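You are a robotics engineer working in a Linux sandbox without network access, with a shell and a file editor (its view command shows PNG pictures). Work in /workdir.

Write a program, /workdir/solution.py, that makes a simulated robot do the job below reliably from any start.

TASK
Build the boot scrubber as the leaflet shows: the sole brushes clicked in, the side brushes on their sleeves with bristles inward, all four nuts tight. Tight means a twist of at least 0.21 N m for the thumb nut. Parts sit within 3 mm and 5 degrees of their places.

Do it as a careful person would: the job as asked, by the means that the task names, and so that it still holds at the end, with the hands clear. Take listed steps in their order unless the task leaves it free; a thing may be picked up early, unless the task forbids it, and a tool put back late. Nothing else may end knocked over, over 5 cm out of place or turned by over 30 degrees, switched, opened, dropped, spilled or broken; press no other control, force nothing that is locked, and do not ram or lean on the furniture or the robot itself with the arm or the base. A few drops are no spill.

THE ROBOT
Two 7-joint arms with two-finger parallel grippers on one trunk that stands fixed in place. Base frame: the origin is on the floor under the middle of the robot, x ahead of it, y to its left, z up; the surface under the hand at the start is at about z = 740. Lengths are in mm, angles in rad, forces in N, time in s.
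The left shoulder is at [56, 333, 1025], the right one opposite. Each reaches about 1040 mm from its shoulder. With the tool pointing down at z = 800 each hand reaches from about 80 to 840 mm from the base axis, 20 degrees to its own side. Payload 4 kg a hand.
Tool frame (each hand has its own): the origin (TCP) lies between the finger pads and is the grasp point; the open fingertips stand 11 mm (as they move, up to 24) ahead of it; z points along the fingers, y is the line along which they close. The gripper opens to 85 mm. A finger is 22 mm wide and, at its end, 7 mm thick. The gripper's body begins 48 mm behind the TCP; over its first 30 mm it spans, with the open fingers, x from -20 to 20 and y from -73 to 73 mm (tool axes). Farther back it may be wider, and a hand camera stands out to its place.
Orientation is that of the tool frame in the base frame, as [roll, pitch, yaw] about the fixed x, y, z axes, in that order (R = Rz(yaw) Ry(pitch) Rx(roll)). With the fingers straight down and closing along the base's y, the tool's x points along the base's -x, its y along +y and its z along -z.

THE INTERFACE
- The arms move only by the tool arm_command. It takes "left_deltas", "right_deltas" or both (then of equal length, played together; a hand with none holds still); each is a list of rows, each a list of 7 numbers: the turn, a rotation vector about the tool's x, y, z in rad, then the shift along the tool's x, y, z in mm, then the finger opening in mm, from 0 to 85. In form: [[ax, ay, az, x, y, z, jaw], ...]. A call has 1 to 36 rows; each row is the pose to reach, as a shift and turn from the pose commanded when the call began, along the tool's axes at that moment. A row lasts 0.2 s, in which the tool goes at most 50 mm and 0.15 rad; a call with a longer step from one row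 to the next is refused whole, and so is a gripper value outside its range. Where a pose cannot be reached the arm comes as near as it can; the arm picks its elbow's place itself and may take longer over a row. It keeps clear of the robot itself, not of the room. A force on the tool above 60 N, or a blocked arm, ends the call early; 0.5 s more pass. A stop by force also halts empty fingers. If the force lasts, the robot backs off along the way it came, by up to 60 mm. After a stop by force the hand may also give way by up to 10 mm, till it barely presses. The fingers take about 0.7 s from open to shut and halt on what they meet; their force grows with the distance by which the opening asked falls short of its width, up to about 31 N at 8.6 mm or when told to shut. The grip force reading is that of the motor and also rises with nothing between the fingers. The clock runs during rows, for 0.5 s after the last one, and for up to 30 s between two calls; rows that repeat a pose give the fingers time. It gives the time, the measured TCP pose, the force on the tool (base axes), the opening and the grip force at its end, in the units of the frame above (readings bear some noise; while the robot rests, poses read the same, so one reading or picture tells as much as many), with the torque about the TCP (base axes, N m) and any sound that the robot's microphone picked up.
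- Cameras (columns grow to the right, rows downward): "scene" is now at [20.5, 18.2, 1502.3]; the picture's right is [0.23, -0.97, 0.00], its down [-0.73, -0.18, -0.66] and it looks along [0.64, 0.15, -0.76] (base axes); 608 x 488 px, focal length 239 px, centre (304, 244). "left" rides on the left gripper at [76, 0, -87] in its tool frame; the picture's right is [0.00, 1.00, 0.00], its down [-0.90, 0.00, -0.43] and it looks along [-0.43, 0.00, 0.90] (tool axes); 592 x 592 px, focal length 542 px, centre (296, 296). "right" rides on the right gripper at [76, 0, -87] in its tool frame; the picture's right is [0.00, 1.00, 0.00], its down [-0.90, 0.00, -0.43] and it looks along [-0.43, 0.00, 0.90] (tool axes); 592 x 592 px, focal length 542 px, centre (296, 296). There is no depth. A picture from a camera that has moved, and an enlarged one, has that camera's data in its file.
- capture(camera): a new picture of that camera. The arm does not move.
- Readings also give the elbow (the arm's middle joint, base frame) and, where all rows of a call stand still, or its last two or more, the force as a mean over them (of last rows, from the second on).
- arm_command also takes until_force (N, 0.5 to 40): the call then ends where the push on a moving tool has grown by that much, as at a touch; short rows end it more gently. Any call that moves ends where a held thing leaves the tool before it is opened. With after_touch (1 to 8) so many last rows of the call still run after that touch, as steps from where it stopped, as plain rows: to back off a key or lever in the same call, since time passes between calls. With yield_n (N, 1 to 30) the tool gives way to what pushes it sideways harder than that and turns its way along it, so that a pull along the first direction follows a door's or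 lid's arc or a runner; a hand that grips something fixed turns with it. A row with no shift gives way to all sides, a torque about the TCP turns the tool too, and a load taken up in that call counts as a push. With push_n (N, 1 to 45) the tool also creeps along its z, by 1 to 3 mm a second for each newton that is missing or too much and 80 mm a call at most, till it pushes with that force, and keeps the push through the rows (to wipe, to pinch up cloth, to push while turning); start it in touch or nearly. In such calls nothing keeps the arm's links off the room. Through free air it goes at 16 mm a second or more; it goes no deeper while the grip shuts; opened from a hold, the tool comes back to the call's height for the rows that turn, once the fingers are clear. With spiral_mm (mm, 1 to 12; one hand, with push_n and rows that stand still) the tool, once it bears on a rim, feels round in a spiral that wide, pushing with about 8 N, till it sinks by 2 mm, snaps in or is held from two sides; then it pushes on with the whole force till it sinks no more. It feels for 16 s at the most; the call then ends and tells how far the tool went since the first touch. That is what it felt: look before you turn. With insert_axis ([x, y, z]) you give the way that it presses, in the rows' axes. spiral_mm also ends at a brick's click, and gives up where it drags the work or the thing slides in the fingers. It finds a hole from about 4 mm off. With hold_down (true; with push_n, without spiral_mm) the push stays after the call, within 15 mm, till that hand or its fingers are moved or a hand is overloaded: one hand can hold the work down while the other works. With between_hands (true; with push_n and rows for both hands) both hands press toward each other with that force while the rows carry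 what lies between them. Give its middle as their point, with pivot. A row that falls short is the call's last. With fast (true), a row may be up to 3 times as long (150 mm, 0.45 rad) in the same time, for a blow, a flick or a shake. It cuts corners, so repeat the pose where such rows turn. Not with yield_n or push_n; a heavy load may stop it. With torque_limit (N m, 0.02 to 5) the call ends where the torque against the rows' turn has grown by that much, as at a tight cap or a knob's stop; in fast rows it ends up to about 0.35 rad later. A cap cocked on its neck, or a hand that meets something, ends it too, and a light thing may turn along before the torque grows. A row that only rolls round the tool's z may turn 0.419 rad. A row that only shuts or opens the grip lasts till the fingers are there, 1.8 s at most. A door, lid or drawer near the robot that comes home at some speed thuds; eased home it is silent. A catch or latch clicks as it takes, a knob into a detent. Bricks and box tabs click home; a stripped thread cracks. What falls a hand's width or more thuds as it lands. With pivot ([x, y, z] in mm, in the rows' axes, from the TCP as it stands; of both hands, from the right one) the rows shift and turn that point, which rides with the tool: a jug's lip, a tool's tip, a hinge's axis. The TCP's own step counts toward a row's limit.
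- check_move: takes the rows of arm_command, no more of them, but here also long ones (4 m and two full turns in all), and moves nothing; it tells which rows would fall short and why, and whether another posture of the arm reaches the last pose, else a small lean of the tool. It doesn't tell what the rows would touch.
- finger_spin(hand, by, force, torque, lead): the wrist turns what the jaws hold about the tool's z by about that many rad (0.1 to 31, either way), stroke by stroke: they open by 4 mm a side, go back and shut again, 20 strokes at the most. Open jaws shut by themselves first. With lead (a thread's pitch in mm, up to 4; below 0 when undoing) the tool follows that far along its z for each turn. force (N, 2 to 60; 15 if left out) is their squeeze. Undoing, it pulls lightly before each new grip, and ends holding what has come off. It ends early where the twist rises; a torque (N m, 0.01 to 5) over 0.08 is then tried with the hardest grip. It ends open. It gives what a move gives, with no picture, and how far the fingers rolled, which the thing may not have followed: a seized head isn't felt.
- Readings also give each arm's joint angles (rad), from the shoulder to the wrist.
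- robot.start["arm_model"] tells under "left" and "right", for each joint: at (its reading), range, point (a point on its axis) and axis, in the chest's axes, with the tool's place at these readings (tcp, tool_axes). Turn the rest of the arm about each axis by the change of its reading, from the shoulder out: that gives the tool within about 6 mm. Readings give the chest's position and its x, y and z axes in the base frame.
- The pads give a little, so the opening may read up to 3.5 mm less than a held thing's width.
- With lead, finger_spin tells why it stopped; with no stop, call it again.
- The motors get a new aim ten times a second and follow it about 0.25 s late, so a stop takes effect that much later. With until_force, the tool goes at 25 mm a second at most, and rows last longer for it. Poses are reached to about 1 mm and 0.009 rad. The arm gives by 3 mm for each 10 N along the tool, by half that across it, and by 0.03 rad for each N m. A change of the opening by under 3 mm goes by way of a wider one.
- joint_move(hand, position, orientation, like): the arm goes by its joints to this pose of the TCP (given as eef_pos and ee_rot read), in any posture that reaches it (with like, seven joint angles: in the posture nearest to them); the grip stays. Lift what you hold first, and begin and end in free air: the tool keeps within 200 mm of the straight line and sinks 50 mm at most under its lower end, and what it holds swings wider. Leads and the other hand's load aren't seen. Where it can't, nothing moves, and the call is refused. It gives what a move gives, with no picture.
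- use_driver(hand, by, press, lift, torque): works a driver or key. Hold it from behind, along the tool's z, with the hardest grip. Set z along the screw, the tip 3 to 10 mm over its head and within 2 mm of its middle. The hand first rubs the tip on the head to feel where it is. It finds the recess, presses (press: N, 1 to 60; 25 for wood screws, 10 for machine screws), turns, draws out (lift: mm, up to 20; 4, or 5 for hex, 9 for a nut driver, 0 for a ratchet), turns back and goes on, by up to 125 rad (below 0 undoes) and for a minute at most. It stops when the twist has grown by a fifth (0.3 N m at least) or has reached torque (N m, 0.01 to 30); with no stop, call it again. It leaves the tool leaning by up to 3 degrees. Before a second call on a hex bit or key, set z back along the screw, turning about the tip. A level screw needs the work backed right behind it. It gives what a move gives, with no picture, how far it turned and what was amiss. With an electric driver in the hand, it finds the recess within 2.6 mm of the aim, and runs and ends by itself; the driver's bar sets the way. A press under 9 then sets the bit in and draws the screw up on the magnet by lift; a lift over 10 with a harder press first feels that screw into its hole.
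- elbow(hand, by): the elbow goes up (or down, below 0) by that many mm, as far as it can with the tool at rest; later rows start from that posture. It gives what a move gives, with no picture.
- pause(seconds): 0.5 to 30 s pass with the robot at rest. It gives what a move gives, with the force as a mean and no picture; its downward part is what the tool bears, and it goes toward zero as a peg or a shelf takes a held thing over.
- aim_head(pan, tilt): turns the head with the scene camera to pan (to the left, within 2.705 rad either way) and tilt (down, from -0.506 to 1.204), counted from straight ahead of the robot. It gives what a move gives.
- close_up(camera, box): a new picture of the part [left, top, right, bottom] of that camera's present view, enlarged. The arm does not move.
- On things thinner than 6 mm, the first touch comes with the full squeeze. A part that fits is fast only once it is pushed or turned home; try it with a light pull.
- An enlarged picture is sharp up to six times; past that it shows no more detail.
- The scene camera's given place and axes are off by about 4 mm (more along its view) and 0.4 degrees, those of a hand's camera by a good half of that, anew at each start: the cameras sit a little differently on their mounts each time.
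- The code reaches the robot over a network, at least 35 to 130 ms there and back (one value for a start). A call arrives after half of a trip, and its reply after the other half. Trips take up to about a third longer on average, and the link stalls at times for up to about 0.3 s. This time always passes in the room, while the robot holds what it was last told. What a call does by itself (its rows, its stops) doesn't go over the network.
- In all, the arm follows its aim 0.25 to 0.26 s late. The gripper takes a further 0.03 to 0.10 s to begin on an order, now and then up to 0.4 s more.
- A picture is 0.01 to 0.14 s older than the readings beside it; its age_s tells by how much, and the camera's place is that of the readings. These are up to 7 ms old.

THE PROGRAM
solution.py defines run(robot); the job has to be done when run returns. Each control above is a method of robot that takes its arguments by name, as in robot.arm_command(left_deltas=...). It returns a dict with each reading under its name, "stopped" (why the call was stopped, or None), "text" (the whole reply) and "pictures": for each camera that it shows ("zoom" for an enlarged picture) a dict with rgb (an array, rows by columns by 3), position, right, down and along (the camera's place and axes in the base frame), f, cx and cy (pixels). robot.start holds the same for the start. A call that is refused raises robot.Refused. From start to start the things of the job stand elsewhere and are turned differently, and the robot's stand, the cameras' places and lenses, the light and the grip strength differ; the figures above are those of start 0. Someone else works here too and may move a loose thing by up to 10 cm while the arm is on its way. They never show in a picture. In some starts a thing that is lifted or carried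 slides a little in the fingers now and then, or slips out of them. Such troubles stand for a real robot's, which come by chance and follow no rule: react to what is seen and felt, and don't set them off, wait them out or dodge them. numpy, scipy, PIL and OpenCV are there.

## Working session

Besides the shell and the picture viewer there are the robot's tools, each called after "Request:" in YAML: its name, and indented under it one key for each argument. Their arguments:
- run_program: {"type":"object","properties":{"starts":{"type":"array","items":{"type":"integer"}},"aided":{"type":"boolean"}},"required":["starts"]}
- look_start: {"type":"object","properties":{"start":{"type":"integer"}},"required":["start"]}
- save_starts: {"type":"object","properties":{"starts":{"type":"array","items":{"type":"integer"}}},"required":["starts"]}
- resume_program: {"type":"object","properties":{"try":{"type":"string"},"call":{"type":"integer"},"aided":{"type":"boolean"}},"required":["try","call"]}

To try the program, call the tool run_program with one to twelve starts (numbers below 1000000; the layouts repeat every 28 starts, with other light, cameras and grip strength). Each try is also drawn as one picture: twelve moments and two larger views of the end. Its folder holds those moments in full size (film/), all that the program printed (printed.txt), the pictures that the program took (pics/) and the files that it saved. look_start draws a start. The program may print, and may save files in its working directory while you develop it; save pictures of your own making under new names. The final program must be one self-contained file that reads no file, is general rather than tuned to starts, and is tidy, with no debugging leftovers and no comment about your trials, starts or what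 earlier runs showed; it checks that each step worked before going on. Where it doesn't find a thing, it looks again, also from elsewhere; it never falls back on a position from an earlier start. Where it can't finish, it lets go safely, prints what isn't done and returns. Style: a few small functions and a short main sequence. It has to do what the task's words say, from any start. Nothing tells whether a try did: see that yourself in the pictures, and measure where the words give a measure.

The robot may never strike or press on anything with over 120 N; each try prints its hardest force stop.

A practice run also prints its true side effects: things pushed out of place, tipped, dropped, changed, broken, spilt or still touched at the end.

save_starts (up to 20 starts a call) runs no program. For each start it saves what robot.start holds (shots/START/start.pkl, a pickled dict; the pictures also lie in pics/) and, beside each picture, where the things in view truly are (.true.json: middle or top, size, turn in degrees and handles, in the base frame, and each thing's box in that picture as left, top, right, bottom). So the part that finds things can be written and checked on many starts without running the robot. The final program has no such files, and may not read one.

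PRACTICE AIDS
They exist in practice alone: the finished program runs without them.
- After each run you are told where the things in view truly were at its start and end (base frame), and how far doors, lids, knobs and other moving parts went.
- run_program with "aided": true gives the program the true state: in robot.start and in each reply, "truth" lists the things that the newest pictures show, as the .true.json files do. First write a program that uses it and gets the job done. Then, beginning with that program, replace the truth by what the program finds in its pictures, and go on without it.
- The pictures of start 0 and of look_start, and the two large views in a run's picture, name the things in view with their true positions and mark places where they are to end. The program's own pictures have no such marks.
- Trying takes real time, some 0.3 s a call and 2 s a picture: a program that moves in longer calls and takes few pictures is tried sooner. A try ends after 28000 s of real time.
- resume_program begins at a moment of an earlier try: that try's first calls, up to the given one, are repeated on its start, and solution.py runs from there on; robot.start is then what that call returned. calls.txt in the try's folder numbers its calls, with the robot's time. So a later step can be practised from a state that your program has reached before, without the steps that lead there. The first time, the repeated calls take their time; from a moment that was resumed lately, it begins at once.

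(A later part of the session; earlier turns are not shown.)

```bash
cd /workdir && cat dev/p4_arm.py dev/p5_plan.py
```

```text
# ---------------------------------------------------------------- arms

def hand_boxes(opening):
    """Corners of boxes round half of the hand (y > 0), in the tool's frame: finger, knuckle, body, cameras."""
    tip, y = fingertip(opening), opening / 2
    return np.array([[(-11, y, tip - 6), (11, y + 7, tip)], [(-11, y, tip - 37), (11, y + 13, tip - 6)],
                     [(-20, y, tip - 48), (20, y + 28, tip - 37)], [(-20, 14, -48), (20, y + 28, tip - 48)],
                     [(-20, 0, -78), (20, 73, -48)], [(-46, 0, -350), (46, 46, -78)],
                     [(37, 0, -112), (80, 17, -84)], [(30, 0, -190), (86, 46, -145)]])


def hand_solids(opening):
    return [np.array(list(product(*corners.T))) * [1, side, 1] for corners in hand_boxes(opening) for side in (1, -1)]


def clearance(tool, opening, points):
    """How near the hand comes to the points (30 at most)."""
    local = (points - tool[:3, 3]) @ tool[:3, :3]
    local[:, 1] = abs(local[:, 1])
    local = local[(abs(local[:, 0] - 20) < 96) & (local[:, 1] < 103) & (local[:, 2] < 55), None]
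    low, high = hand_boxes(opening).transpose(1, 0, 2)
    return np.linalg.norm(local - local.clip(low, high), axis=2).min(initial=30)


def backed(tool):
    """The tool drawn back along its fingers, to where its camera looks at what it is to grip."""
    return tool @ frame((0, 0, min((LOOK_HEIGHT - tool[2, 3]) / tool[2, 2], -90)))


class Arm:
    def __init__(self, job, side):
        self.job, self.robot, self.side = job, job.robot, side
        self.sign = 1 if side == "left" else -1
        self.shoulder = np.array([60, 330 * self.sign, 1025])
        self.reply = self.robot.start
        self.mount = np.linalg.inv(self.pose) @ camera_pose(self.reply["pictures"][side])
        self.jaw, self.parked, self.calibrated = 85, False, False
        self.held, self.hold = None, None    # the Thing is posed in the tool's frame
        self.heard = ""

    def read(self, name):
        return self.reply[f"{self.side}_{name}"]

    @property
    def pose(self):
        return frame(self.read("eef_pos"), Rotation.from_euler("xyz", self.read("ee_rot")).as_rotvec())

    def call(self, control, **arguments):
        """Returns why the call was stopped, or None."""
        try:
            self.reply = getattr(self.robot, control)(**arguments)
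        except self.robot.Refused as refusal:
            raise Trouble(f"{control} was refused: {refusal}") from refusal
        self.heard += "".join(line for line in self.reply["text"].splitlines() if line.startswith("heard"))
        if self.held:
            self.job.last_handled = self.pose[:3, 3]
            if self.read("width") < 8 or "left the tool" in self.reply["text"]:
                name, self.held = self.held.kind.name, None
                raise Trouble(f"a {name} slipped from the fingers")
        return self.reply["stopped"]

    def play(self, rows, **options):
        self.parked = False
        rows = [[*map(float, row), float(self.jaw)] for row in rows]
        return self.call("arm_command", **{f"{self.side}_deltas": rows}, **options)

    def grip(self, opening):
        self.jaw, self.held = opening, None
        self.play([np.zeros(6)])

    def seize(self, kind, hold):
        self.grip(0)
        if not hold.width - 3.5 < self.read("width") < hold.opening - 7:
            raise Trouble(f"the fingers missed a {kind.name}")

    def posture(self, pose):
        """Shoulder-to-wrist distance, the arm's bearing, and the wrist's bend and roll with the elbow up."""
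        to_wrist = apply(pose, (0, 0, -HAND)) - self.shoulder
        span, along = np.linalg.norm(to_wrist), unit(to_wrist)
        run = np.clip((UPPER_ARM ** 2 - FOREARM ** 2 + span ** 2) / (2 * span), 0, UPPER_ARM)
        elbow = run * along + np.sqrt(UPPER_ARM ** 2 - run ** 2) * unit([0, 0, 1] - along[2] * along)
        forearm = unit(to_wrist - elbow) @ pose[:3, :3]
        return span, np.arctan2(along[1], along[0]), np.arccos(forearm[2]), np.arctan2(-forearm[1], forearm[0])

    def strain(self, pose):
        """A cost of the pose for this arm, infinite beyond its reach."""
        span, _, bend, roll = self.posture(pose)
        if 280 < span < 724 and 0.4 < bend < 1.95 and abs(roll) < 2.8:
            return max(span - 680, 0) / 40 + span / 2000 + (roll / 2.8) ** 4 + abs(roll) / 20
        return np.inf

    def facing(self, point):
        """The heading that leaves the last joint in the middle of its range."""
        return np.arctan2(*(point - self.shoulder)[1::-1]) + PI

    def line(self, target, step):
        """Poses along a straight line to the target, turning the way that the last joint allows."""
        start = self.pose
        (heading0, lean0), (heading1, lean1) = heading_and_lean(start), heading_and_lean(target)
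        _, bearing, _, roll = self.posture(target)
        expected = bearing - self.posture(start)[1] - roll + self.sign * self.read("joint angles")[6]
        turn = wrap(heading1 - heading0)
        if abs(turn) > 0.3 or distance(start, target) > 100:
            turn = expected + wrap(turn - expected)
        shift = target[:3, 3] - start[:3, 3]
        count = int(max(np.linalg.norm(shift) / step, np.hypot(turn, np.linalg.norm(lean1 - lean0)) / 0.13)) + 1
        return [tool_pose(start[:3, 3] + t * shift, heading0 + t * turn, lean0 + t * (lean1 - lean0))
                for t in np.arange(1, count + 1) / count]

    def follow(self, poses, **options):
        """Returns why the move was stopped, or None."""
        base = self.pose
        for first in range(0, len(poses), 36):
            deltas = [np.linalg.inv(base) @ pose for pose in poses[first:first + 36]]
            if self.play([[*cv2.Rodrigues(d[:3, :3])[0].ravel(), *d[:3, 3]] for d in deltas], **options):
                return self.reply["stopped"]
            base = base @ deltas[-1]
        return None

    def feel(self, target, speed, force, **options):
        """Moves at so many mm a second till it meets something; tells whether it did."""
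        return bool(self.follow(self.line(target, speed / 5), until_force=force, **options))

    def move(self, target, step=40.0, adjust=lambda pose: pose):
        stopped = self.follow([adjust(pose) for pose in self.line(target, step)])
        self.call("pause", seconds=0.5)
        if stopped or distance(self.pose, adjust(target)) > 20:
            raise Trouble(f"the {self.side} arm did not arrive: {stopped}")

    def settle(self, target, slack=0.6):
        for _ in range(4):
            if np.linalg.norm((self.pose - target)[:3, 3] * [1, 1, 0.4]) > slack:
                self.move(target, 15)

    def lifted(self, pose):
        """The pose, raised where need be till the hand and its load pass over all that is on the table."""
        points = np.vstack([*hand_solids(self.jaw), *(self.held.solids if self.held else [])])
        return raised(pose, max(self.job.headroom - apply(pose, points)[:, 2].min(), 0))

    def rise(self):
        if distance(self.pose, self.lifted(self.pose)) > 3:
            self.move(self.lifted(self.pose), 20)

    def handy(self, pose):
        """The pose with the fingers hung straight under the wrist, drawn in to where the hand can turn freely."""
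        out = (apply(pose, (0, 0, -HAND)) - self.shoulder)[:2]
        x, y = self.shoulder[:2] + unit(out) * np.clip(np.linalg.norm(out), 330, 640)
        return tool_pose((min(x, self.job.fence), y, pose[2, 3]), heading_and_lean(pose)[0])

    def travel(self, target):
        """Goes over the things on the table, by way of handy poses if the straight way won't do."""
        self.rise()
        way = [self.lifted(pose) for pose in [self.pose, *self.line(target, 40)]]
        if any(pose[0, 3] > self.job.fence + 5 or self.strain(pose) == np.inf for pose in way):
            for pose in (self.pose, target):
                self.move(self.handy(pose), adjust=self.lifted)
        self.move(target, adjust=self.lifted)

    def park(self):
        """Out of the scene camera's view and the other arm's way, with the elbow up."""
        home = tool_pose((400, 640 * self.sign, 1000), PI + 0.74 * self.sign)
        if self.parked:
            return
        self.call("pause", seconds=0.5)
        here = self.pose
        try:
            self.travel(tool_pose((min(here[0, 3], 480), here[1, 3], max(here[2, 3], 980)), heading_and_lean(here)[0]))
            self.travel(home)
        except Trouble:
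            self.rise()
        if not self.held and abs(np.array(self.read("joint angles")) - HOME_JOINTS).max() > 0.6:
            self.call("joint_move", hand=self.side, position=home[:3, 3].tolist(), like=HOME_JOINTS,
                      orientation=Rotation.from_matrix(home[:3, :3]).as_euler("xyz").tolist())
        self.parked = True

    def look(self):
        view = View(self.robot.capture(camera=self.side)["pictures"][self.side], self.pose @ self.mount)
        view.shade(view.hidden, [apply(self.pose, grown(solid, 0.7)) for solid in hand_solids(self.read("width"))[:8]])
        return view

    def viewpoint(self, point, heading, far, aside=0.0, pitch=0.0):
        """The pose nearest to the wishes from which the hand's camera has the point in view, or None."""
        found, obstacles = [], self.job.obstacles()
        for turn, tilt, roll in product((0, -0.4, 0.4, -0.9, 0.9), np.arange(0, 1, 0.22), (0, -0.25, 0.25, -0.5, 0.5)):
            tool = tool_pose((0, 0, 0), heading + turn, (roll, tilt))
            tool[:3, 3] = point - apply(tool @ self.mount, (aside, -0.15 * far, far))
            if tool[2, 3] > self.job.headroom + 20 and self.strain(tool) < 1.6:
                found.append((abs(turn) + abs(tilt - pitch) + 1.5 * abs(roll), tool))
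        found.sort(key=lambda entry: entry[0])
        return next((tool for _, tool in found if clearance(tool, 85, obstacles) > 25), None)


# ---------------------------------------------------------------- the table and what is on it

class Job:
    def __init__(self, robot):
        self.robot = robot
        self.arms = [Arm(self, "left"), Arm(self, "right")]
        self.head_correction = np.eye(4)
        self.plate, self.extent, self.clutter, self.surveyed = None, None, None, False
        self.fixtures, self.loose, self.refuted = [], [], []
        self.filled, self.tight = [], []
        self.last_handled = None

    def at(self, place, height=0.0):
        return Thing(place.kind, raised(self.plate.pose @ place.pose, height))

    def open_places(self, kind=None):
        return [place for place in PLACES if place not in self.filled and kind in (None, place.kind)]

    @property
    def built(self):
        """The plate, with what is on it counted as hiding its outline."""
        return Thing(replace(PLATE, bristles=[solid for place in self.filled for solid in place.solids]), self.plate.pose)

    @property
    def things(self):
        return [self.plate, *self.fixtures, *self.loose, *map(self.at, self.filled)]

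    @property
    def headroom(self):
        """The height over which a hand passes the posts and all parts."""
        return max([TABLE + 119] + [thing.solids[0][:, 2].max() for thing in self.loose]) + 15

    @property
    def fence(self):
        """The x up to which a hand may turn freely in front of the leaflet."""
        tall = [thing.cloud[thing.cloud[:, 2] > TABLE + 124, 0].min() for thing in self.fixtures if thing.kind is LEAFLET]
        return min(tall, default=np.inf) - 110

    def obstacles(self, *but):
        return np.vstack([thing.cloud for thing in self.things if thing not in but])

    def over_plate(self, thing):
        return (abs(apply(np.linalg.inv(self.plate.pose), thing.middle)) < PLATE.body.max(0))[:2].all()

    def use(self, arm):
        for other in self.arms:
            if other is not arm:
                other.park()
        return arm


def find_plate(job):
    """Finds the plate with the scene camera, and returns that view."""
    for pan in (0, 0.25, -0.25):
        job.robot.aim_head(pan=pan, tilt=0.95)
        view = table_view(job.robot, job.head_correction)
        for plate in detect(view, job.built.kind if job.plate else PLATE, WORK_AREA, 1, rise=1.0):
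            turned = job.plate and plate.pose[:2, 0] @ job.plate.pose[:2, 0] < 0
            job.plate = Thing(PLATE, raised(plate.pose @ HALF_TURN[bool(turned)], TABLE - plate.pose[2, 3]))
            return view
    raise Trouble("the plate is not to be seen")


def survey(job):
    """Parks the arms and finds everything anew with the scene camera."""
    for arm in job.arms:
        arm.park()
    view = find_plate(job)
    if all(arm.calibrated and not arm.held for arm in job.arms):
        measure_plate(job)
        correction = calibrate([view], job.built, 0.001, 2)[1]
        job.head_correction, view.pose = job.head_correction @ correction, view.pose @ correction
    job.fixtures = detect(view, LEAFLET, WORK_AREA, 1, rise=0.1) + detect(view, BOARD, WORK_AREA, 1, rise=0.1)
    job.loose = []
    find_parts(job, view)
    if job.extent is None:
        job.extent = table_extent(view, job.obstacles())
    grid = np.mgrid[job.extent[0, 0]:job.extent[1, 0]:8, job.extent[0, 1]:job.extent[1, 1]:8, TABLE:TABLE + 1].reshape(3, -1).T
    known = view.shade(np.zeros_like(view.hidden), [grown(thing.cloud, 12) for thing in job.things])
    job.clutter = grid[view.read(known | view.colours["pale"], grid) == 0]
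    job.surveyed = True


def find_parts(job, view):
    """Adds the parts that lie on the table, but not those that are just drawn on the leaflet."""
    view.shade(view.hidden, [apply(thing.pose, LEAFLET.bulk[0]) for thing in job.fixtures if thing.kind is LEAFLET]
               + [job.plate.solids[0]] + [thing.solids[0] for thing in job.refuted + list(map(job.at, job.filled))])
    for kind in (SIDE, SOLE, SLEEVE, NUT):
        missing = len(job.open_places(kind)) - sum(arm.held.kind is kind for arm in job.arms if arm.held)
        found = detect(view, kind, WORK_AREA, missing, rise=0.1) if missing else []
        view.shade(view.hidden, [thing.solids[0] for thing in found])
        job.loose += found


def views_of(job, arm, point, wishes):
    """Pictures of a point, each wished as a turn of the hand, a distance, a shift aside and a pitch."""
    views = []
    for turn, far, aside, pitch in wishes:
        tool = arm.viewpoint(point, arm.facing(point) + turn, far, aside, pitch)
        if tool is not None:
            job.use(arm).travel(tool)
            views.append(arm.look())
    return views


def search(job, kind):
    """Looks the table over with the hand cameras, from where a part was last handled, till one of this kind turns up."""
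    low, high = job.extent + [[70, 130], [-200, -130]]
    spots = [np.array([x, y, TABLE]) for y in np.linspace(low[1], high[1], 5) for x in np.linspace(low[0], high[0], 2)]
    first = job.plate.middle if job.last_handled is None else np.r_[job.last_handled[:2], TABLE]
    alike = [thing for thing in job.things if thing.kind.colour == kind.colour or thing.kind is LEAFLET]
    for spot in sorted([first, job.plate.middle, *spots], key=lambda spot: np.linalg.norm(spot - first)):
        views = views_of(job, job.arms[int(spot[1] < 0)], spot, [(turn, 400, 0, 0.1) for turn in (-2.2, -0.8, 0.8, 2.2)])
        for view in views:
            view.shade(view.hidden, [thing.solids[0] for thing in alike])
        if views and (stray := detect_stray(views, kind, spot, job.obstacles())):
            return job.loose.append(stray)
    raise Trouble(f"no {kind.name} is to be found")


def plate_views(job, arm, wishes):
    views = views_of(job, arm, job.plate.middle, wishes)
    if len(views) < len(wishes) * 0.6:
        raise Trouble(f"the {arm.side} hand can't get a view of the plate")
    return views


def calibrate_hand(job, arm):
    views = plate_views(job, arm, [(-2.2, 400, 70, 0), (-1.4, 300, -50, 0.4), (-0.4, 420, -90, 0),
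                                   (0.4, 300, 50, 0.2), (1.4, 400, 90, 0.5), (2.2, 310, -50, 0)])
    job.plate.pose, correction = calibrate(views, job.plate, 10, 1)
    arm.mount, arm.calibrated = arm.mount @ correction, True


def measure_plate(job):
    """Measures where the plate is, and notes parts that have slid from the fingers into their places."""
    views = plate_views(job, job.arms[int(job.plate.middle[1] < 0)], [(-1.2, 380, 0, 0.2), (1.2, 380, 0, 0.2)])
    pose, support = refine(views, job.built, reach=15)
    if support < 0.5:
        raise Trouble("the plate is not where it was")
    job.plate.pose = pose
    for place in [place for first in job.open_places()[:1] for place in job.open_places(first.kind)]:
        if any(seated(job, place, view) for view in views) and (place.kind is not SOLE or press_home(job, place)):
            job.filled.append(place)


def seated(job, place, view):
    """The part in that place as the picture shows it, or None. A nut may be anywhere on its thread."""
    play = NUT.let_go / 2 * (place.kind is NUT)
    expected, view = job.at(place, play), copy(view)
    view.hidden = view.shade(view.hidden.copy(), [apply(job.plate.pose, cylinder(9, 59, 119, x, y))
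                                                  for x, y in POSTS if place.kind is SLEEVE])
    pose, support = refine([view], expected, reach=3, rise=2 + play)
    return Thing(place.kind, pose) if support > 0.6 and distance(pose, expected.pose) < 4.5 + play else None


def check_plate(job, view):
    """Makes sure that the plate has not been moved. One picture corrects its pose only in part."""
    pose, support = refine([view], job.built, reach=3)
    if support < 0.5 or abs(apply(pose, PLATE.body) - job.plate.solids[0]).max() > 2.5:
        raise Trouble("the plate is not where it was")
    job.plate.pose[:2, 3] += (pose - job.plate.pose)[:2, 3] / 5


# ---------------------------------------------------------------- planning

@dataclass
class Grip:
    cost: float
    arm: Arm
    hold: Hold
    twin: np.ndarray

    def tool(self, thing):
        return thing.pose @ self.twin @ self.hold.tool


def best_grip(arm, thing, hold, obstacles, picking, least_room=3.0):
    """The cheapest turn in which the arm can take up (or put down) the thing in this hold, or None."""
    reachable, own = [], thing.cloud
    for twin in thing.kind.twins:
        tool = thing.pose @ twin @ hold.tool
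        if tool[2, 2] < -0.5 and abs(tool[2, 1]) < 0.72:
            poses = [tool, raised(tool, TABLE + 134 - own[:, 2].min()), backed(tool)][:2 + picking]
            reachable.append((max(map(arm.strain, poses)) + 4 * abs(tool[2, 1]), twin, poses))
    best = None
    for strain, twin, poses in sorted(reachable, key=lambda entry: entry[0]):
        if strain == np.inf or best and best.cost < strain + 0.1:
            break
        lowest = apply(poses[0], np.vstack(hand_solids(hold.opening)))[:, 2].min()
        if lowest > max(own[:, 2].min() - 15, TABLE + 1.5) and clearance(poses[0], hold.opening, own) > 1:
            room = min(clearance(pose, hold.opening, obstacles) for pose in poses)
            if room > least_room and not (best and best.cost < strain + 8 / room - 8 / 30):
                best = Grip(strain + 8 / room - 8 / 30, arm, hold, twin)
    return best


def direct_plan(job, thing, place, obstacles):
    """The cheapest (cost, grip to take up, grip to put down) with the fingers straight down, or None."""
    best = None
    for hold, arm in product([hold for hold in thing.kind.holds if hold.plain], job.arms):
        if thing.pose[2, 2] < 0.9999 or best and best[0] < hold.cost + 0.8:
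            break
        pick = best_grip(arm, thing, hold, obstacles, True)
        put = pick and best_grip(arm, job.at(place, place.kind.let_go), hold, obstacles, False)
        if put and (not best or hold.cost + pick.cost + put.cost < best[0]):
            best = (hold.cost + pick.cost + put.cost, pick, put)
    return best


def free_spots(job, thing, rest, obstacles):
    """Poses on the table with room for the thing to rest so, the roomiest and handiest first."""
    (low, high), near, found = job.extent, KDTree(np.vstack([obstacles, job.clutter])[:, :2]), []
    grid = np.mgrid[low[0]:min(high[0], job.fence + 30, 740):25, low[1]:high[1]:25].reshape(2, -1).T
    for turn in thing.kind.turns(rest, PI / 6):
        points = grid[:, None] + apply(turn, thing.kind.footprint)[:, :2]
        room = near.query(points, distance_upper_bound=80)[0].min(1).clip(1, 80) * ((points > low) & (points < high)).all(axis=(1, 2))
        cost = 300 / (room + 1) + np.hypot(grid[:, 0] - 560, grid[:, 1] - thing.middle[1] / 2) / 200
        found += [(cost[k], flat(*grid[k], TABLE) @ turn) for k in np.flatnonzero(room > 24)]
    return [Thing(thing.kind, pose) for _, pose in sorted(found, key=lambda entry: entry[0])[:400]]


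def find_spot(job, thing, picks, obstacles, places=(), keep_free=()):
    """The best (pick, spot, grip there) to put a thing down so that it can go on from there, or None.

    picks(holds) gives the grips to choose from. From its first rest it must get to one of the places, if any are given.
    """
    kind = thing.kind
    for rank, rest in enumerate(kind.rests):
        holds_here = kind.holds_for(rank)
        better = kind.holds_for(min(rank - 1, 1)) if rank else [hold for hold in holds_here if hold.plain]
        onward = list(product([hold for hold in holds_here if hold in better][:8], job.arms))
        grips = picks(holds_here)
        for pick, spot in product(grips, free_spots(job, thing, rest, np.vstack([obstacles, *keep_free])) if grips else ()):
            put = best_grip(pick.arm, spot, pick.hold, obstacles, False)
            if put and any(best_grip(arm, spot, hold, obstacles, True) for hold, arm in onward):
                if rank or not places or any(direct_plan(job, spot, place, obstacles) for place in places):
                    return pick, spot, put
    return None


def relay_plan(job, thing, **wishes):
    """A grip that takes the thing up in any hold, a better spot for it and the grip there, or None."""
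    def picks(holds_here):
        grips = (best_grip(arm, thing, hold, obstacles, True, 1.5) for hold, arm in product(holds_here, job.arms))
        return sorted(islice(filter(None, grips), 8), key=lambda grip: grip.cost + grip.hold.cost)

    obstacles = job.obstacles(thing)
    return find_spot(job, thing, picks, obstacles, **wishes)


def plate_strain(job, pose):
    """The cost of the open place that is hardest to reach, were the plate there."""
    def strain(place):
        over = raised(pose @ place.pose @ place.kind.holds[0].tool, 134 - place.pose[2, 3])[:3, 3]
        return min(arm.strain(tool_pose(over, arm.facing(over))) for arm in job.arms)

    return max(strain(place) for place in PLACES if place not in (job.tight if place.kind is NUT else job.filled))


def pull_plan(job):
    """The best shift that brings the plate within reach, and the parts that are in its way."""
    def in_way(thing):
        gaps = [(abs(apply(np.linalg.inv(flat(*share * shift) @ job.plate.pose), thing.cloud))[:, :2] - PLATE.body.max(0)[:2]).max(1).min()
                for share in np.linspace(0, 1, 5)]
        return min(gaps) < min(gaps[0] - 1, 14)

    plans = []
    for shift in np.mgrid[-240:1:16, -240:241:16, :1].reshape(3, -1).T:
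        end = Thing(PLATE, flat(*shift) @ job.plate.pose)
        strain, outline = plate_strain(job, end.pose), end.solids[0][:, :2]
        if strain < np.inf and ((outline > job.extent[0]) & (outline < job.extent[1])).all() and not any(map(in_way, job.fixtures)):
            things = list(filter(in_way, job.loose))
            plans.append((np.linalg.norm(shift) / 60 + strain + len(things), flat(*shift), things))
    if not plans:
        raise Trouble("the plate can't be brought within reach")
    return min(plans, key=lambda plan: plan[0])[1:]
```

```bash
cd /workdir && cat dev/p6_job.py; cat dev/log.py dev/notight.py
```

```text
# ---------------------------------------------------------------- handling

def sight(job, thing, view):
    """Finds the thing in a hand camera's picture; tells whether it is about where it was taken to be."""
    found = detect(view, thing.kind, (thing.middle[:2] - 130, thing.middle[:2] + 130), 3, rise=1.5, expected=[thing.pose])
    found = [one for one in found if all(np.linalg.norm(one.middle - other.middle) > 20 for other in job.things if other is not thing)]
    if not found:
        job.refuted.append(thing)
        raise Trouble(f"a {thing.kind.name} is not where it was")
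    seen = min(found, key=lambda one: np.linalg.norm(one.middle - thing.middle))
    gap, thing.pose = min(((abs(apply(seen.pose @ twin, thing.kind.body) - thing.solids[0]).max(), seen.pose @ twin)
                           for twin in thing.kind.twins), key=lambda entry: entry[0])
    return gap < 16


def take(job, thing, grip):
    """Takes the thing up. False if it turned out to stand elsewhere, so that the plan must be made anew."""
    arm, kind = job.use(grip.arm), thing.kind

    def tool(back=0.0):
        return grip.tool(thing) @ frame((0, 0, -back))

    arm.jaw, job.last_handled = grip.hold.opening, thing.middle
    arm.travel(backed(tool()))
    arm.settle(backed(tool()), 5)
    views = [arm.look()]
    if not sight(job, thing, views[0]):
        return False
    arm.move(tool(50), 25)
    pose, support = refine(views + [arm.look()], thing, reach=3, rise=3)
    if support < 0.5:
        job.refuted.append(thing)
        raise Trouble(f"a {kind.name} is not where it was")
    thing.pose = pose
    arm.settle(tool(42), 1.2)
    if arm.feel(tool(), 25, 8):
        job.refuted.append(thing)
        raise Trouble(f"the fingers met something on their way to a {kind.name}")
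    arm.settle(tool(), 1.2)
    arm.seize(kind, grip.hold)
    job.loose.remove(thing)
    arm.held, arm.hold = Thing(kind, np.linalg.inv(grip.hold.tool)), grip.hold
    if job.over_plate(thing) and arm.feel(arm.lifted(arm.pose), 25, 10, yield_n=3):
        arm.grip(grip.hold.opening)
        raise Trouble(f"a {kind.name} is caught on the scrubber")
    arm.rise()
    return True


def check_hold(arm):
    """Measures how the thing sits in the fingers."""
    def place(numbers, _):
        return arm.pose @ frame(numbers[:3], numbers[3:]) @ arm.held.pose

    view = arm.look()
    for reach in (3, 12):
        numbers, support = fit_outline([view], arm.held.kind, place, np.array([1, .2, 1, .003, .015, .003]) * reach / 3, reach)
        if support > 0.7 and abs(arm.read("width") - arm.hold.width) < 3:
            arm.held.pose = frame(numbers[:3], numbers[3:]) @ arm.held.pose
            return
    raise Trouble(f"a {arm.held.kind.name} has shifted too far in the fingers")


def let_go(arm):
    arm.grip(arm.hold.opening)
    arm.rise()


def set_down(job, spot, grip):
    arm, tool = grip.arm, grip.tool(spot)
    arm.travel(tool)
    if not arm.feel(raised(tool, 6), 25, 6):
        arm.feel(raised(tool, -12), 6, 3)
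    job.loose.append(spot)
    let_go(arm)


def relay(job, thing, **wishes):
    """Moves a thing to a better spot; tells whether there was one."""
    plan = relay_plan(job, thing, **wishes)
    if plan and take(job, thing, plan[0]):
        set_down(job, *plan[1:])
    return bool(plan)


def insert(job, place, grip):
    """Brings the held part down on its place. It is let go only once it is there."""
    arm, kind = grip.arm, place.kind

    def tool(height):
        return job.at(place, height).pose @ grip.twin @ np.linalg.inv(arm.held.pose)

    def height():
        return (arm.pose @ arm.held.pose)[2, 3] - job.at(place).pose[2, 3]

    def lower(to, speed, force):
        return height() > to + 1 and arm.feel(raised(arm.pose, to - height()), speed, force, yield_n=2)

    arm.heard = ""
    for _ in range(3):
        arm.travel(tool(0))
        check_hold(arm)
        if arm.feel(tool(kind.entry + 4), 25, 7):
            raise Trouble(f"a {kind.name} met something on its way to its place")
        arm.settle(tool(kind.entry + 4), 0.8)
        for _ in range(2):
            met = lower(max(kind.entry - 10, kind.let_go - 3), 6, 7) or lower(kind.let_go + 5, 25, 9) or lower(kind.let_go - 4, 6, 7)
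            if not met and kind is not SLEEVE and "snap" not in arm.heard:
                raise Trouble(f"a {kind.name} found nothing to rest on")
            for feeling_round in (False, True):
                if feeling_round:
                    arm.play([np.zeros(6)] * 3, push_n=10 if kind is SOLE else 6, spiral_mm=4)
                if "snap" in arm.heard if kind is SOLE else height() < kind.let_go + 2.5:
                    return let_go(arm)
    raise Trouble(f"a {kind.name} would not go into its place")


def confirm(job, place, arm):
    """Looks that a part sits in its place, and returns it."""
    tool = arm.viewpoint(job.at(place).middle, heading_and_lean(arm.pose)[0], 250)
    if tool is not None:
        arm.travel(tool)
    view = arm.look()
    part = seated(job, place, view)
    if part is None:
        raise Trouble(f"a {place.kind.name} is not in its place")
    if place not in job.filled:
        job.filled.append(place)
    check_plate(job, view)
    return part


def cheapest(grips):
    return min(filter(None, grips), key=lambda grip: grip.cost + grip.hold.cost, default=None)


def press_home(job, place):
    """Presses on a sole brush that has fallen into its frame; tells whether it then sits as low as it should."""
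    sole = job.at(place)
    grip = cheapest(best_grip(arm, sole, SOLE.holds[0], job.obstacles(), False) for arm in job.arms)
    if grip is None:
        return False
    arm = job.use(grip.arm)
    tool = grip.tool(sole)
    tool[2, 3] = sole.cloud[:, 2].max() + fingertip(4)
    arm.jaw = 4
    arm.travel(tool)
    pressed = not arm.feel(raised(tool, 8), 25, 6) and arm.feel(raised(tool, -10), 5, 10)
    home = pressed and arm.pose[2, 3] < tool[2, 3] + 1.5
    arm.rise()
    return home


def bring_plate_near(job):
    """One step toward having the plate within reach: clears its way, or draws it by its middle frame."""
    shift, in_way = pull_plan(job)
    if in_way:
        swept = [job.plate.cloud + share * shift[:3, 3] for share in (0.5, 1, 1.2)]
        if not any(relay(job, thing, keep_free=swept) for thing in in_way):
            raise Trouble("the plate's way can't be cleared")
        return
    handle = job.at(PLACES[1]) if PLACES[1] in job.filled else Thing(FRAME, job.plate.pose)
    posts = np.vstack([apply(job.plate.pose, filled(post)) for post in PLATE.bulk[1:]])
    obstacles = np.vstack([posts, *[thing.cloud for thing in job.loose + job.fixtures]])
    grips = [best_grip(arm, handle, hold, obstacles, True) for hold, arm in product(handle.kind.holds[:9], job.arms)]
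    grip = cheapest(grip for grip in grips if grip and grip.arm.strain(shift @ grip.tool(handle)) < np.inf)
    if grip is None:
        raise Trouble("no hand can draw the plate")
    arm, tool = job.use(grip.arm), grip.tool(handle)
    arm.jaw, job.surveyed = grip.hold.opening, False
    arm.travel(backed(tool))
    check_plate(job, arm.look())
    if arm.feel(tool, 25, 8):
        raise Trouble("the fingers met something on their way to the plate")
    arm.settle(tool)
    arm.seize(handle.kind, grip.hold)
    arm.feel(shift @ arm.pose, 25, 30)
    arm.grip(grip.hold.opening)
    arm.rise()


def advance(job, kind):
    """One step toward fitting a part of this kind. One that lies on the plate or stands on end comes first."""
    places = job.open_places(kind)
    things = [thing for thing in job.loose if thing.kind is kind]
    if len(things) < len(places):
        return search(job, kind)
    urgent = [thing for thing in things if job.over_plate(thing) or thing.cloud[:, 2].max() > TABLE + 100]
    if not urgent and plate_strain(job, job.plate.pose) == np.inf:
        return bring_plate_near(job)
    things = urgent or things
    plans = [(plan, thing, place) for thing, place in product(things, places)
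             if (plan := direct_plan(job, thing, place, job.obstacles(thing)))]
    if plans:
        (_, pick, put), thing, place = min(plans, key=lambda entry: entry[0][0])
        if take(job, thing, pick):
            insert(job, place, put)
            confirm(job, place, put.arm)
    elif not any(relay(job, thing, places=places) for thing in things):
        neighbours = [other for other in job.loose if 0 < np.linalg.norm(other.middle - things[0].middle) < 130]
        if not any(relay(job, other, keep_free=[grown(things[0].cloud, 40)]) for other in neighbours):
            raise Trouble(f"no hand can get at a {kind.name}")


def tighten(job, place):
    grip = cheapest(best_grip(arm, job.at(place, NUT.let_go), NUT.holds[0], job.obstacles(), False) for arm in job.arms)
    if grip is None:
        return bring_plate_near(job)
    arm, seat = job.use(grip.arm), job.at(place)
    arm.jaw = grip.hold.opening
    tool = raised(grip.tool(seat), np.clip(confirm(job, place, arm).middle[2] - seat.middle[2], 0, NUT.let_go - 1))
    arm.travel(tool)
    if arm.feel(tool, 25, 8):
        raise Trouble("the fingers met something on their way to a nut")
    arm.settle(tool)
    while "stopped:" not in arm.reply["text"] and arm.pose[2, 3] > grip.tool(seat)[2, 3] - 2:
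        arm.call("finger_spin", hand=arm.side, by=31, lead=THREAD_PITCH, torque=NUT_TORQUE)
    arm.jaw, twisted = arm.read("width"), "rose to the torque" in arm.reply["text"]
    arm.rise()
    if not twisted or confirm(job, place, arm).middle[2] > seat.middle[2] + 3:
        raise Trouble("a nut would not tighten")
    job.tight.append(place)


def recover(job):
    """Looks at the whole table anew and frees the hands."""
    for arm in job.arms:
        if arm.jaw == 0 and not arm.held:
            arm.grip(min(arm.read("width") + 13, 85))
    survey(job)
    for arm in job.arms:
        if arm.held:
            found = find_spot(job, Thing(arm.held.kind, arm.pose @ arm.held.pose),
                              lambda holds_here: [Grip(0, arm, arm.hold, None)] * (arm.hold in holds_here), job.obstacles())
            if not found:
                raise Trouble(f"there is no room to put a {arm.held.kind.name} down")
            set_down(job, *found[1:])
            survey(job)


def persist(job, finished, step, *arguments):
    """Repeats a step till its aim is reached, looking at the whole table anew after any trouble."""
    troubles = []
    for _ in range(80):
        try:
            if finished():
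                return
            step(job, *arguments) if job.surveyed else recover(job)
        except Trouble as trouble:
            print("trouble:", trouble)
            troubles.append(str(trouble))
            job.surveyed = False
            if troubles.count(str(trouble)) > 4:
                raise
    raise Trouble("the job is not getting on")


def leave(arm):
    """Lets down whatever the hand still holds, and takes the arm out of the way."""
    with suppress(Trouble):
        if arm.held:
            arm.feel(raised(arm.pose, TABLE - arm.pose[2, 3]), 25, 6)
            let_go(arm)
    with suppress(Trouble):
        arm.park()


def run(robot):
    job = Job(robot)
    try:
        for arm in job.arms:
            persist(job, lambda: arm.calibrated, calibrate_hand, arm)
        job.surveyed = False
        for kind in (SOLE, SLEEVE, SIDE, NUT):
            persist(job, lambda: not job.open_places(kind), advance, kind)
        for place in PLACES[-4:]:
            persist(job, lambda: place in job.tight, tighten, place)
        print("The boot scrubber is built.")
    except Trouble:
        print("Not fitted:", [place.kind.name for place in job.open_places()], "- nuts not tight:", 4 - len(job.tight))
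    for arm in job.arms:
        leave(arm)


# ---- DEV HOOKS
import pickle, time, builtins, traceback, os
np.set_printoptions(precision=2, suppress=True, linewidth=200)
LOG = open('log.txt', 'w'); ST = dict(n=0, clock=0, depth=0, truth={})
def log(*a):
    LOG.write(f"{ST['clock']:7.1f} " + ' ' * ST['depth'] + ' '.join(str(x) for x in a) + '\n'); LOG.flush()
def pz(p):
    if p[2, 2] < -0.3:
        h, l = heading_and_lean(p); return f"{p[:3,3].round(1)} h{np.degrees(h):.1f} l{np.degrees(l).round(1)}"
    return f"{p[:3,3].round(2)} y{np.degrees(np.arctan2(-p[0,1],p[1,1])):.2f} t{np.degrees(np.arccos(min(1,p[2,2]))):.0f}"
def show(a):
    if isinstance(a, Thing): return f"<{a.kind.name} {pz(a.pose)}>"
    if isinstance(a, Grip): return f"<{a.arm.side} c{a.cost:.1f} hold {pz(a.hold.tool)}>"
    if isinstance(a, Arm): return a.side
    if isinstance(a, Kind): return a.name
    return ''
def traced(name):
    f = globals()[name]
    def g(*a, **k):
        log('>', name, *[s for s in map(show, a) if s]); ST['depth'] += 1; t = time.process_time()
        try: r = f(*a, **k)
        except Trouble as e: log('!! TROUBLE', e); raise
        finally: ST['depth'] -= 1
        if name == 'survey':
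            for t in [a[0].plate] + a[0].fixtures + a[0].loose: log('   ', show(t))
            log('extent', a[0].extent.ravel(), 'filled', len(a[0].filled))
        if name in ('measure_plate', 'calibrate_hand'): log('    plate', pz(a[0].plate.pose))
        if name == 'check_hold': log('    held dev', (a[0].held.pose @ a[0].hold.tool)[:3, 3], np.degrees(cv2.Rodrigues((a[0].held.pose @ a[0].hold.tool)[:3, :3])[0].ravel()))
        return r
    globals()[name] = g
for _n in 'survey search calibrate_hand measure_plate check_plate take check_hold set_down relay insert confirm bring_plate_near tighten'.split():
    if _n in globals(): traced(_n)
_vi = View.__init__
def _view(self, picture, pose):
    _vi(self, picture, pose); ST['n'] += 1; self.id = ST['n']
    cv2.imwrite(f'v{self.id:03d}.png', picture['rgb'][..., ::-1])
    pickle.dump(dict(pose=pose, f=picture['f'], cx=picture['cx'], cy=picture['cy'], tool=ST.get('tool'), width=ST.get('width'), truth=ST.get('lasttruth')), open(f'v{self.id:03d}.pkl', 'wb'))
View.__init__ = _view
_fo = fit_outline; FITS = []
def fit_outline(views, kind, place, spread, reach):
    n, sup = _fo(views, kind, place, spread, reach)
    FITS.append(dict(ids=[v.id for v in views], kind=kind.name, poses=[place(n, v) for v in views], cams=[v.pose for v in views], sup=sup, det=ST.get('det')))
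    if not ST.get('det'): log('  fit', kind.name, [v.id for v in views], f'sup {sup:.2f}', np.array(n).round(3).tolist())
    return n, sup
_de = detect
def detect(view, kind, *a, **k):
    ST['det'] = 1; i = len(FITS); r = _de(view, kind, *a, **k); ST['det'] = 0
    log('  detect', kind.name, view.id, len(r), sorted([round(float(f['sup']), 2) for f in FITS[i:]])[::-1]); return r
class Spy:
    def __init__(s, r): s.r = r; s.start = r.start; s.Refused = r.Refused; s.k = 0
    def __getattr__(s, name):
        def f(**k):
            r = getattr(s.r, name)(**k); s.k += 1
            if r.get('clock') is not None: ST['clock'] = r['clock']; ST['last'] = r
            side = k.get('hand') or next((x[:-7] for x in k if x.endswith('_deltas')), None)
            if name == 'capture':
                ST['lasttruth'] = r.get('truth'); c = k['camera']; l = ST.get('last')
                if c != 'scene': ST['tool'] = frame(l[c + '_eef_pos'], Rotation.from_euler('xyz', l[c + '_ee_rot']).as_rotvec()); ST['width'] = l[c + '_width']
            extra = [l.replace('the force on the tool changed by as much as was asked','force').split('; the commanded')[0][:170] for l in r['text'].split('\n') if l.startswith(('stop', 'heard', 'the ', 'fingers', 'strokes')) or 'short' in l]
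            if side:
                p = frame(r[side + '_eef_pos'], Rotation.from_euler('xyz', r[side + '_ee_rot']).as_rotvec())
                log(f'. #{s.k}', side[0], name[:5], len(k.get(side + '_deltas', [])), {a: b for a, b in k.items() if a in ('until_force', 'push_n')} or '', pz(p), 'F', r[side + '_contact_force'], 'w', r[side + '_width'], 'q', np.round(r[side + '_joint angles'], 1).tolist(), *extra)
            elif extra and name == 'pause': log('. pause', *extra)
            return r
        return f
_run = run
def print(*a): log('PRINT', *a)
def run(robot):
    try: _run(Spy(robot))
    except Exception: log(traceback.format_exc()); builtins.print(traceback.format_exc()[-600:])
    finally: pickle.dump(FITS, open('fits.pkl', 'wb')); log('cpu', time.process_time())
def tighten(job, place): job.tight.append(place)
```

```bash
cd /workdir && cat dev/ts.py dev/sub.py dev/ov.py dev/cmp.py dev/sum.sh dev/lg.sh dev/exp.py; ls runs
```

```text
"""ts.py run...: find_parts on the saved survey views; prints what disagrees with the truth"""
import sys,glob,time; runs=sys.argv[1:]; sys.argv=['x']
exec(open('/workdir/dev/ov.py').read().split("if __name__")[0]); exec(open('/workdir/dev/p5_plan.py').read())
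KN={'sole brush':SOLE,'spacer sleeve':SLEEVE,'side brush':SIDE,'thumb nut':NUT}
MID={SOLE:(0,0,22.5),SLEEVE:(0,0,25),SIDE:(0,0,22),NUT:(0,0,8)}
def rank(t): return int(np.argmin([min(np.linalg.norm((r@w)[2,:3]-t.pose[2,:3]) for w in t.kind.twins) for r in t.kind.rests]))
for spec in runs:
    run,ids=spec.split(':')
    F=pickle.load(open(f'/workdir/runs/{run}/fits.pkl','rb'))
    for i in map(int,ids.split(',')):
        v=getview(run,i); v.pose=[f for f in F if f['ids']==[i]][-1]['cams'][0]; t0=time.time()
        job=Job.__new__(Job); job.arms=[]; job.loose=[]; job.refuted=[]; job.filled=[]
        job.plate=detect(v,PLATE,WORK_AREA,1,1.)[0]; job.fixtures=detect(v,LEAFLET,WORK_AREA,1,.1)+detect(v,BOARD,WORK_AREA,1,.1)
        find_parts(job,v); T=[t for t in v.d['truth'] if t['name'] in KN]; out=[]
        for th in job.loose:
            m=apply(th.pose,MID[th.kind]); e=min([np.linalg.norm(m-t['centre']) for t in T if KN[t['name']] is th.kind],default=999)
            if e>7 or rank(th): out.append(f'{th.kind.name[:4]}{m.round()}r{rank(th)}e{e:.0f}')
        miss=[(t['name'][:8],t['centre'],t['tilt']) for t in T if not any(np.linalg.norm(apply(th.pose,MID[th.kind])-t['centre'])<20 for th in job.loose)]
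        print(run,i,f'{time.time()-t0:.0f}s',len(job.fixtures),len(job.loose),*out,'MISS' if miss else '',*miss,flush=True)
def sub(p,pairs):
    p='/workdir/dev/'+p; s=open(p).read()
    for a,b in pairs:
        if isinstance(a,tuple):
            i=s.index(a[0]); j=s.index(a[1],i) if a[1] else len(s); s=s[:i]+b+s[j:]
        else:
            assert a in s,(p,a); s=s.replace(a,b)
    open(p,'w').write(s)
"""ov.py run id... : overlay the logged fits on the views"""
import sys,pickle
exec(''.join(open(f'/workdir/dev/{f}.py').read() for f in('p1_geom','p2_things','p3_vision','p4_arm')))
sys.path.insert(0,'/workdir/dev'); from util import sheet
np.set_printoptions(precision=2,suppress=True,linewidth=200)
KINDS={k.name:k for k in (PLATE,BOARD,LEAFLET,SOLE,SLEEVE,SIDE,NUT)}
def getview(run,i,hand=True):
    d=pickle.load(open(f'/workdir/runs/{run}/v{i:03d}.pkl','rb')); d['rgb']=cv2.imread(f'/workdir/runs/{run}/v{i:03d}.png')[...,::-1].copy()
    v=View(d,d['pose']); v.raw=d['rgb']; v.d=d; v.id=i
    if hand and d['rgb'].shape[0]==592: v.shade(v.hidden,[apply(d['tool'],grown(s,0.7)) for s in hand_solids(d['width'])[:8]])
    return v
def draw(v,things,k=1.0,im=None):
    if im is None: im=cv2.resize(v.raw,None,fx=k,fy=k,interpolation=cv2.INTER_CUBIC)
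    for kind,pose in things:
        m=match_outline(v,kind,pose,0.3)
        if not len(m): continue
        px=v.project(apply(pose,m[:,:3])); g=misses(v,pose,m); tol=1+0.4*v.f/distance(pose,v.pose)
        for p,gg in zip(px,g): cv2.circle(im,tuple(((p+.5)*k-.5).round().astype(int)),1,(0,255,255) if abs(gg)<tol else (255,0,255) if abs(gg)<50 else (0,0,255),-1)
    return im
if __name__=='__main__':
    run=sys.argv[1]; F=pickle.load(open(f'/workdir/runs/{run}/fits.pkl','rb')); ims=[]
    for a in sys.argv[2:]:
        i=int(a); v=getview(run,i); th=[]
        for f in F:
            if i in f['ids'] and (not f['det'] or f['sup']>.5): th.append((KINDS[f['kind']],f['poses'][f['ids'].index(i)]))
        im=draw(v,th); cv2.putText(im,a,(4,16),0,.6,(255,0,0),2); ims.append(im)
    sheet(ims,'ov',min(3,len(ims)))
"""cmp.py run: logged (non-detect) fits against the truth"""
import sys; run=sys.argv[1]; sys.argv=['x']
exec(open('/workdir/dev/ov.py').read().split("if __name__")[0])
KN={'scrubber plate':'plate','sole brush':'sole brush','spacer sleeve':'sleeve','side brush':'side brush','thumb nut':'nut'}
MID={'plate':(0,0,59.5),'sole brush':(0,0,22.5),'sleeve':(0,0,25),'side brush':(0,0,22),'nut':(0,0,8)}
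F=pickle.load(open(f'/workdir/runs/{run}/fits.pkl','rb'))
for f in F:
    if f['det'] or f['kind'] not in MID or f['kind']=='plate': continue
    d=pickle.load(open(f'/workdir/runs/{run}/v{f["ids"][-1]:03d}.pkl','rb')); m=apply(f['poses'][-1],MID[f['kind']])
    T=[t for t in d['truth'] or [] if KN.get(t['name'])==f['kind']]
    if T:
        t=min(T,key=lambda t:np.linalg.norm(t['centre']-m)); print(f['kind'][:6],f['ids'],f"{f['sup']:.2f}",(m-t['centre']).round(1),t['foot_top_z'],t['tilt'],f"tcp {d['tool'][2,3]:.1f}")
#!/bin/sh
# sum.sh NNN : one block per start
for d in /workdir/runs/$1_start*; do echo "== $(basename $d) $(tail -1 $d/log.txt | cut -c1-20) ins $(grep -c '> insert' $d/log.txt) rel $(grep -c '> set_down' $d/log.txt) spiral $(grep -c push_n $d/log.txt) $(grep -o 'heard: [a-z]*' $d/log.txt | sort | uniq -c | tr -s ' \n' ' ')"; grep "PRINT\|Error\|File" $d/log.txt | sed 's/ *PRINT//; s/trouble: //' | cut -c1-110; done
#!/bin/sh
# lg.sh RUN : short log
grep -v '\. #\|     <\|detect\|> check_plate\|> recover\|> measure' /workdir/runs/$1/log.txt | cut -c1-${2:-150}

np.set_printoptions(precision=1, suppress=True, linewidth=200)
F=open('log.txt','w')
def P(*a): print(*a,file=F,flush=True)
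def mkarm(robot,side,jaw):
    arm=Arm.__new__(Arm); arm.robot=robot; arm.side=side; arm.sign=1 if side=='left' else -1; arm.shoulder=np.array([60,330*arm.sign,1025]); arm.held=None; arm.heard=''; arm.jaw=jaw
    arm.call('pause',seconds=0.5); return arm
def st(arm,tag,ref=0):
    h,l=heading_and_lean(arm.pose)
    P(tag,arm.pose[:3,3]-ref,f'h{np.degrees(h):.1f}',np.degrees(l),'F',arm.read('contact_force'),'T',arm.read('torque'),'w',arm.read('width'),f"t{arm.reply['clock']:.0f}",*[l[:90] for l in arm.reply['text'].split('\n') if l.startswith(('stop','heard','the ','fingers','strokes'))])
002_start1
004_start0
005_start0
006_start0
007_start0
008_start13
008_start17
008_start20
008_start26
008_start4
008_start7
009_start0
010_start0
011_start0
011_start2
012_start2
013_start0
013_start1
013_start13
013_start22
013_start26
013_start4
014_start4
```

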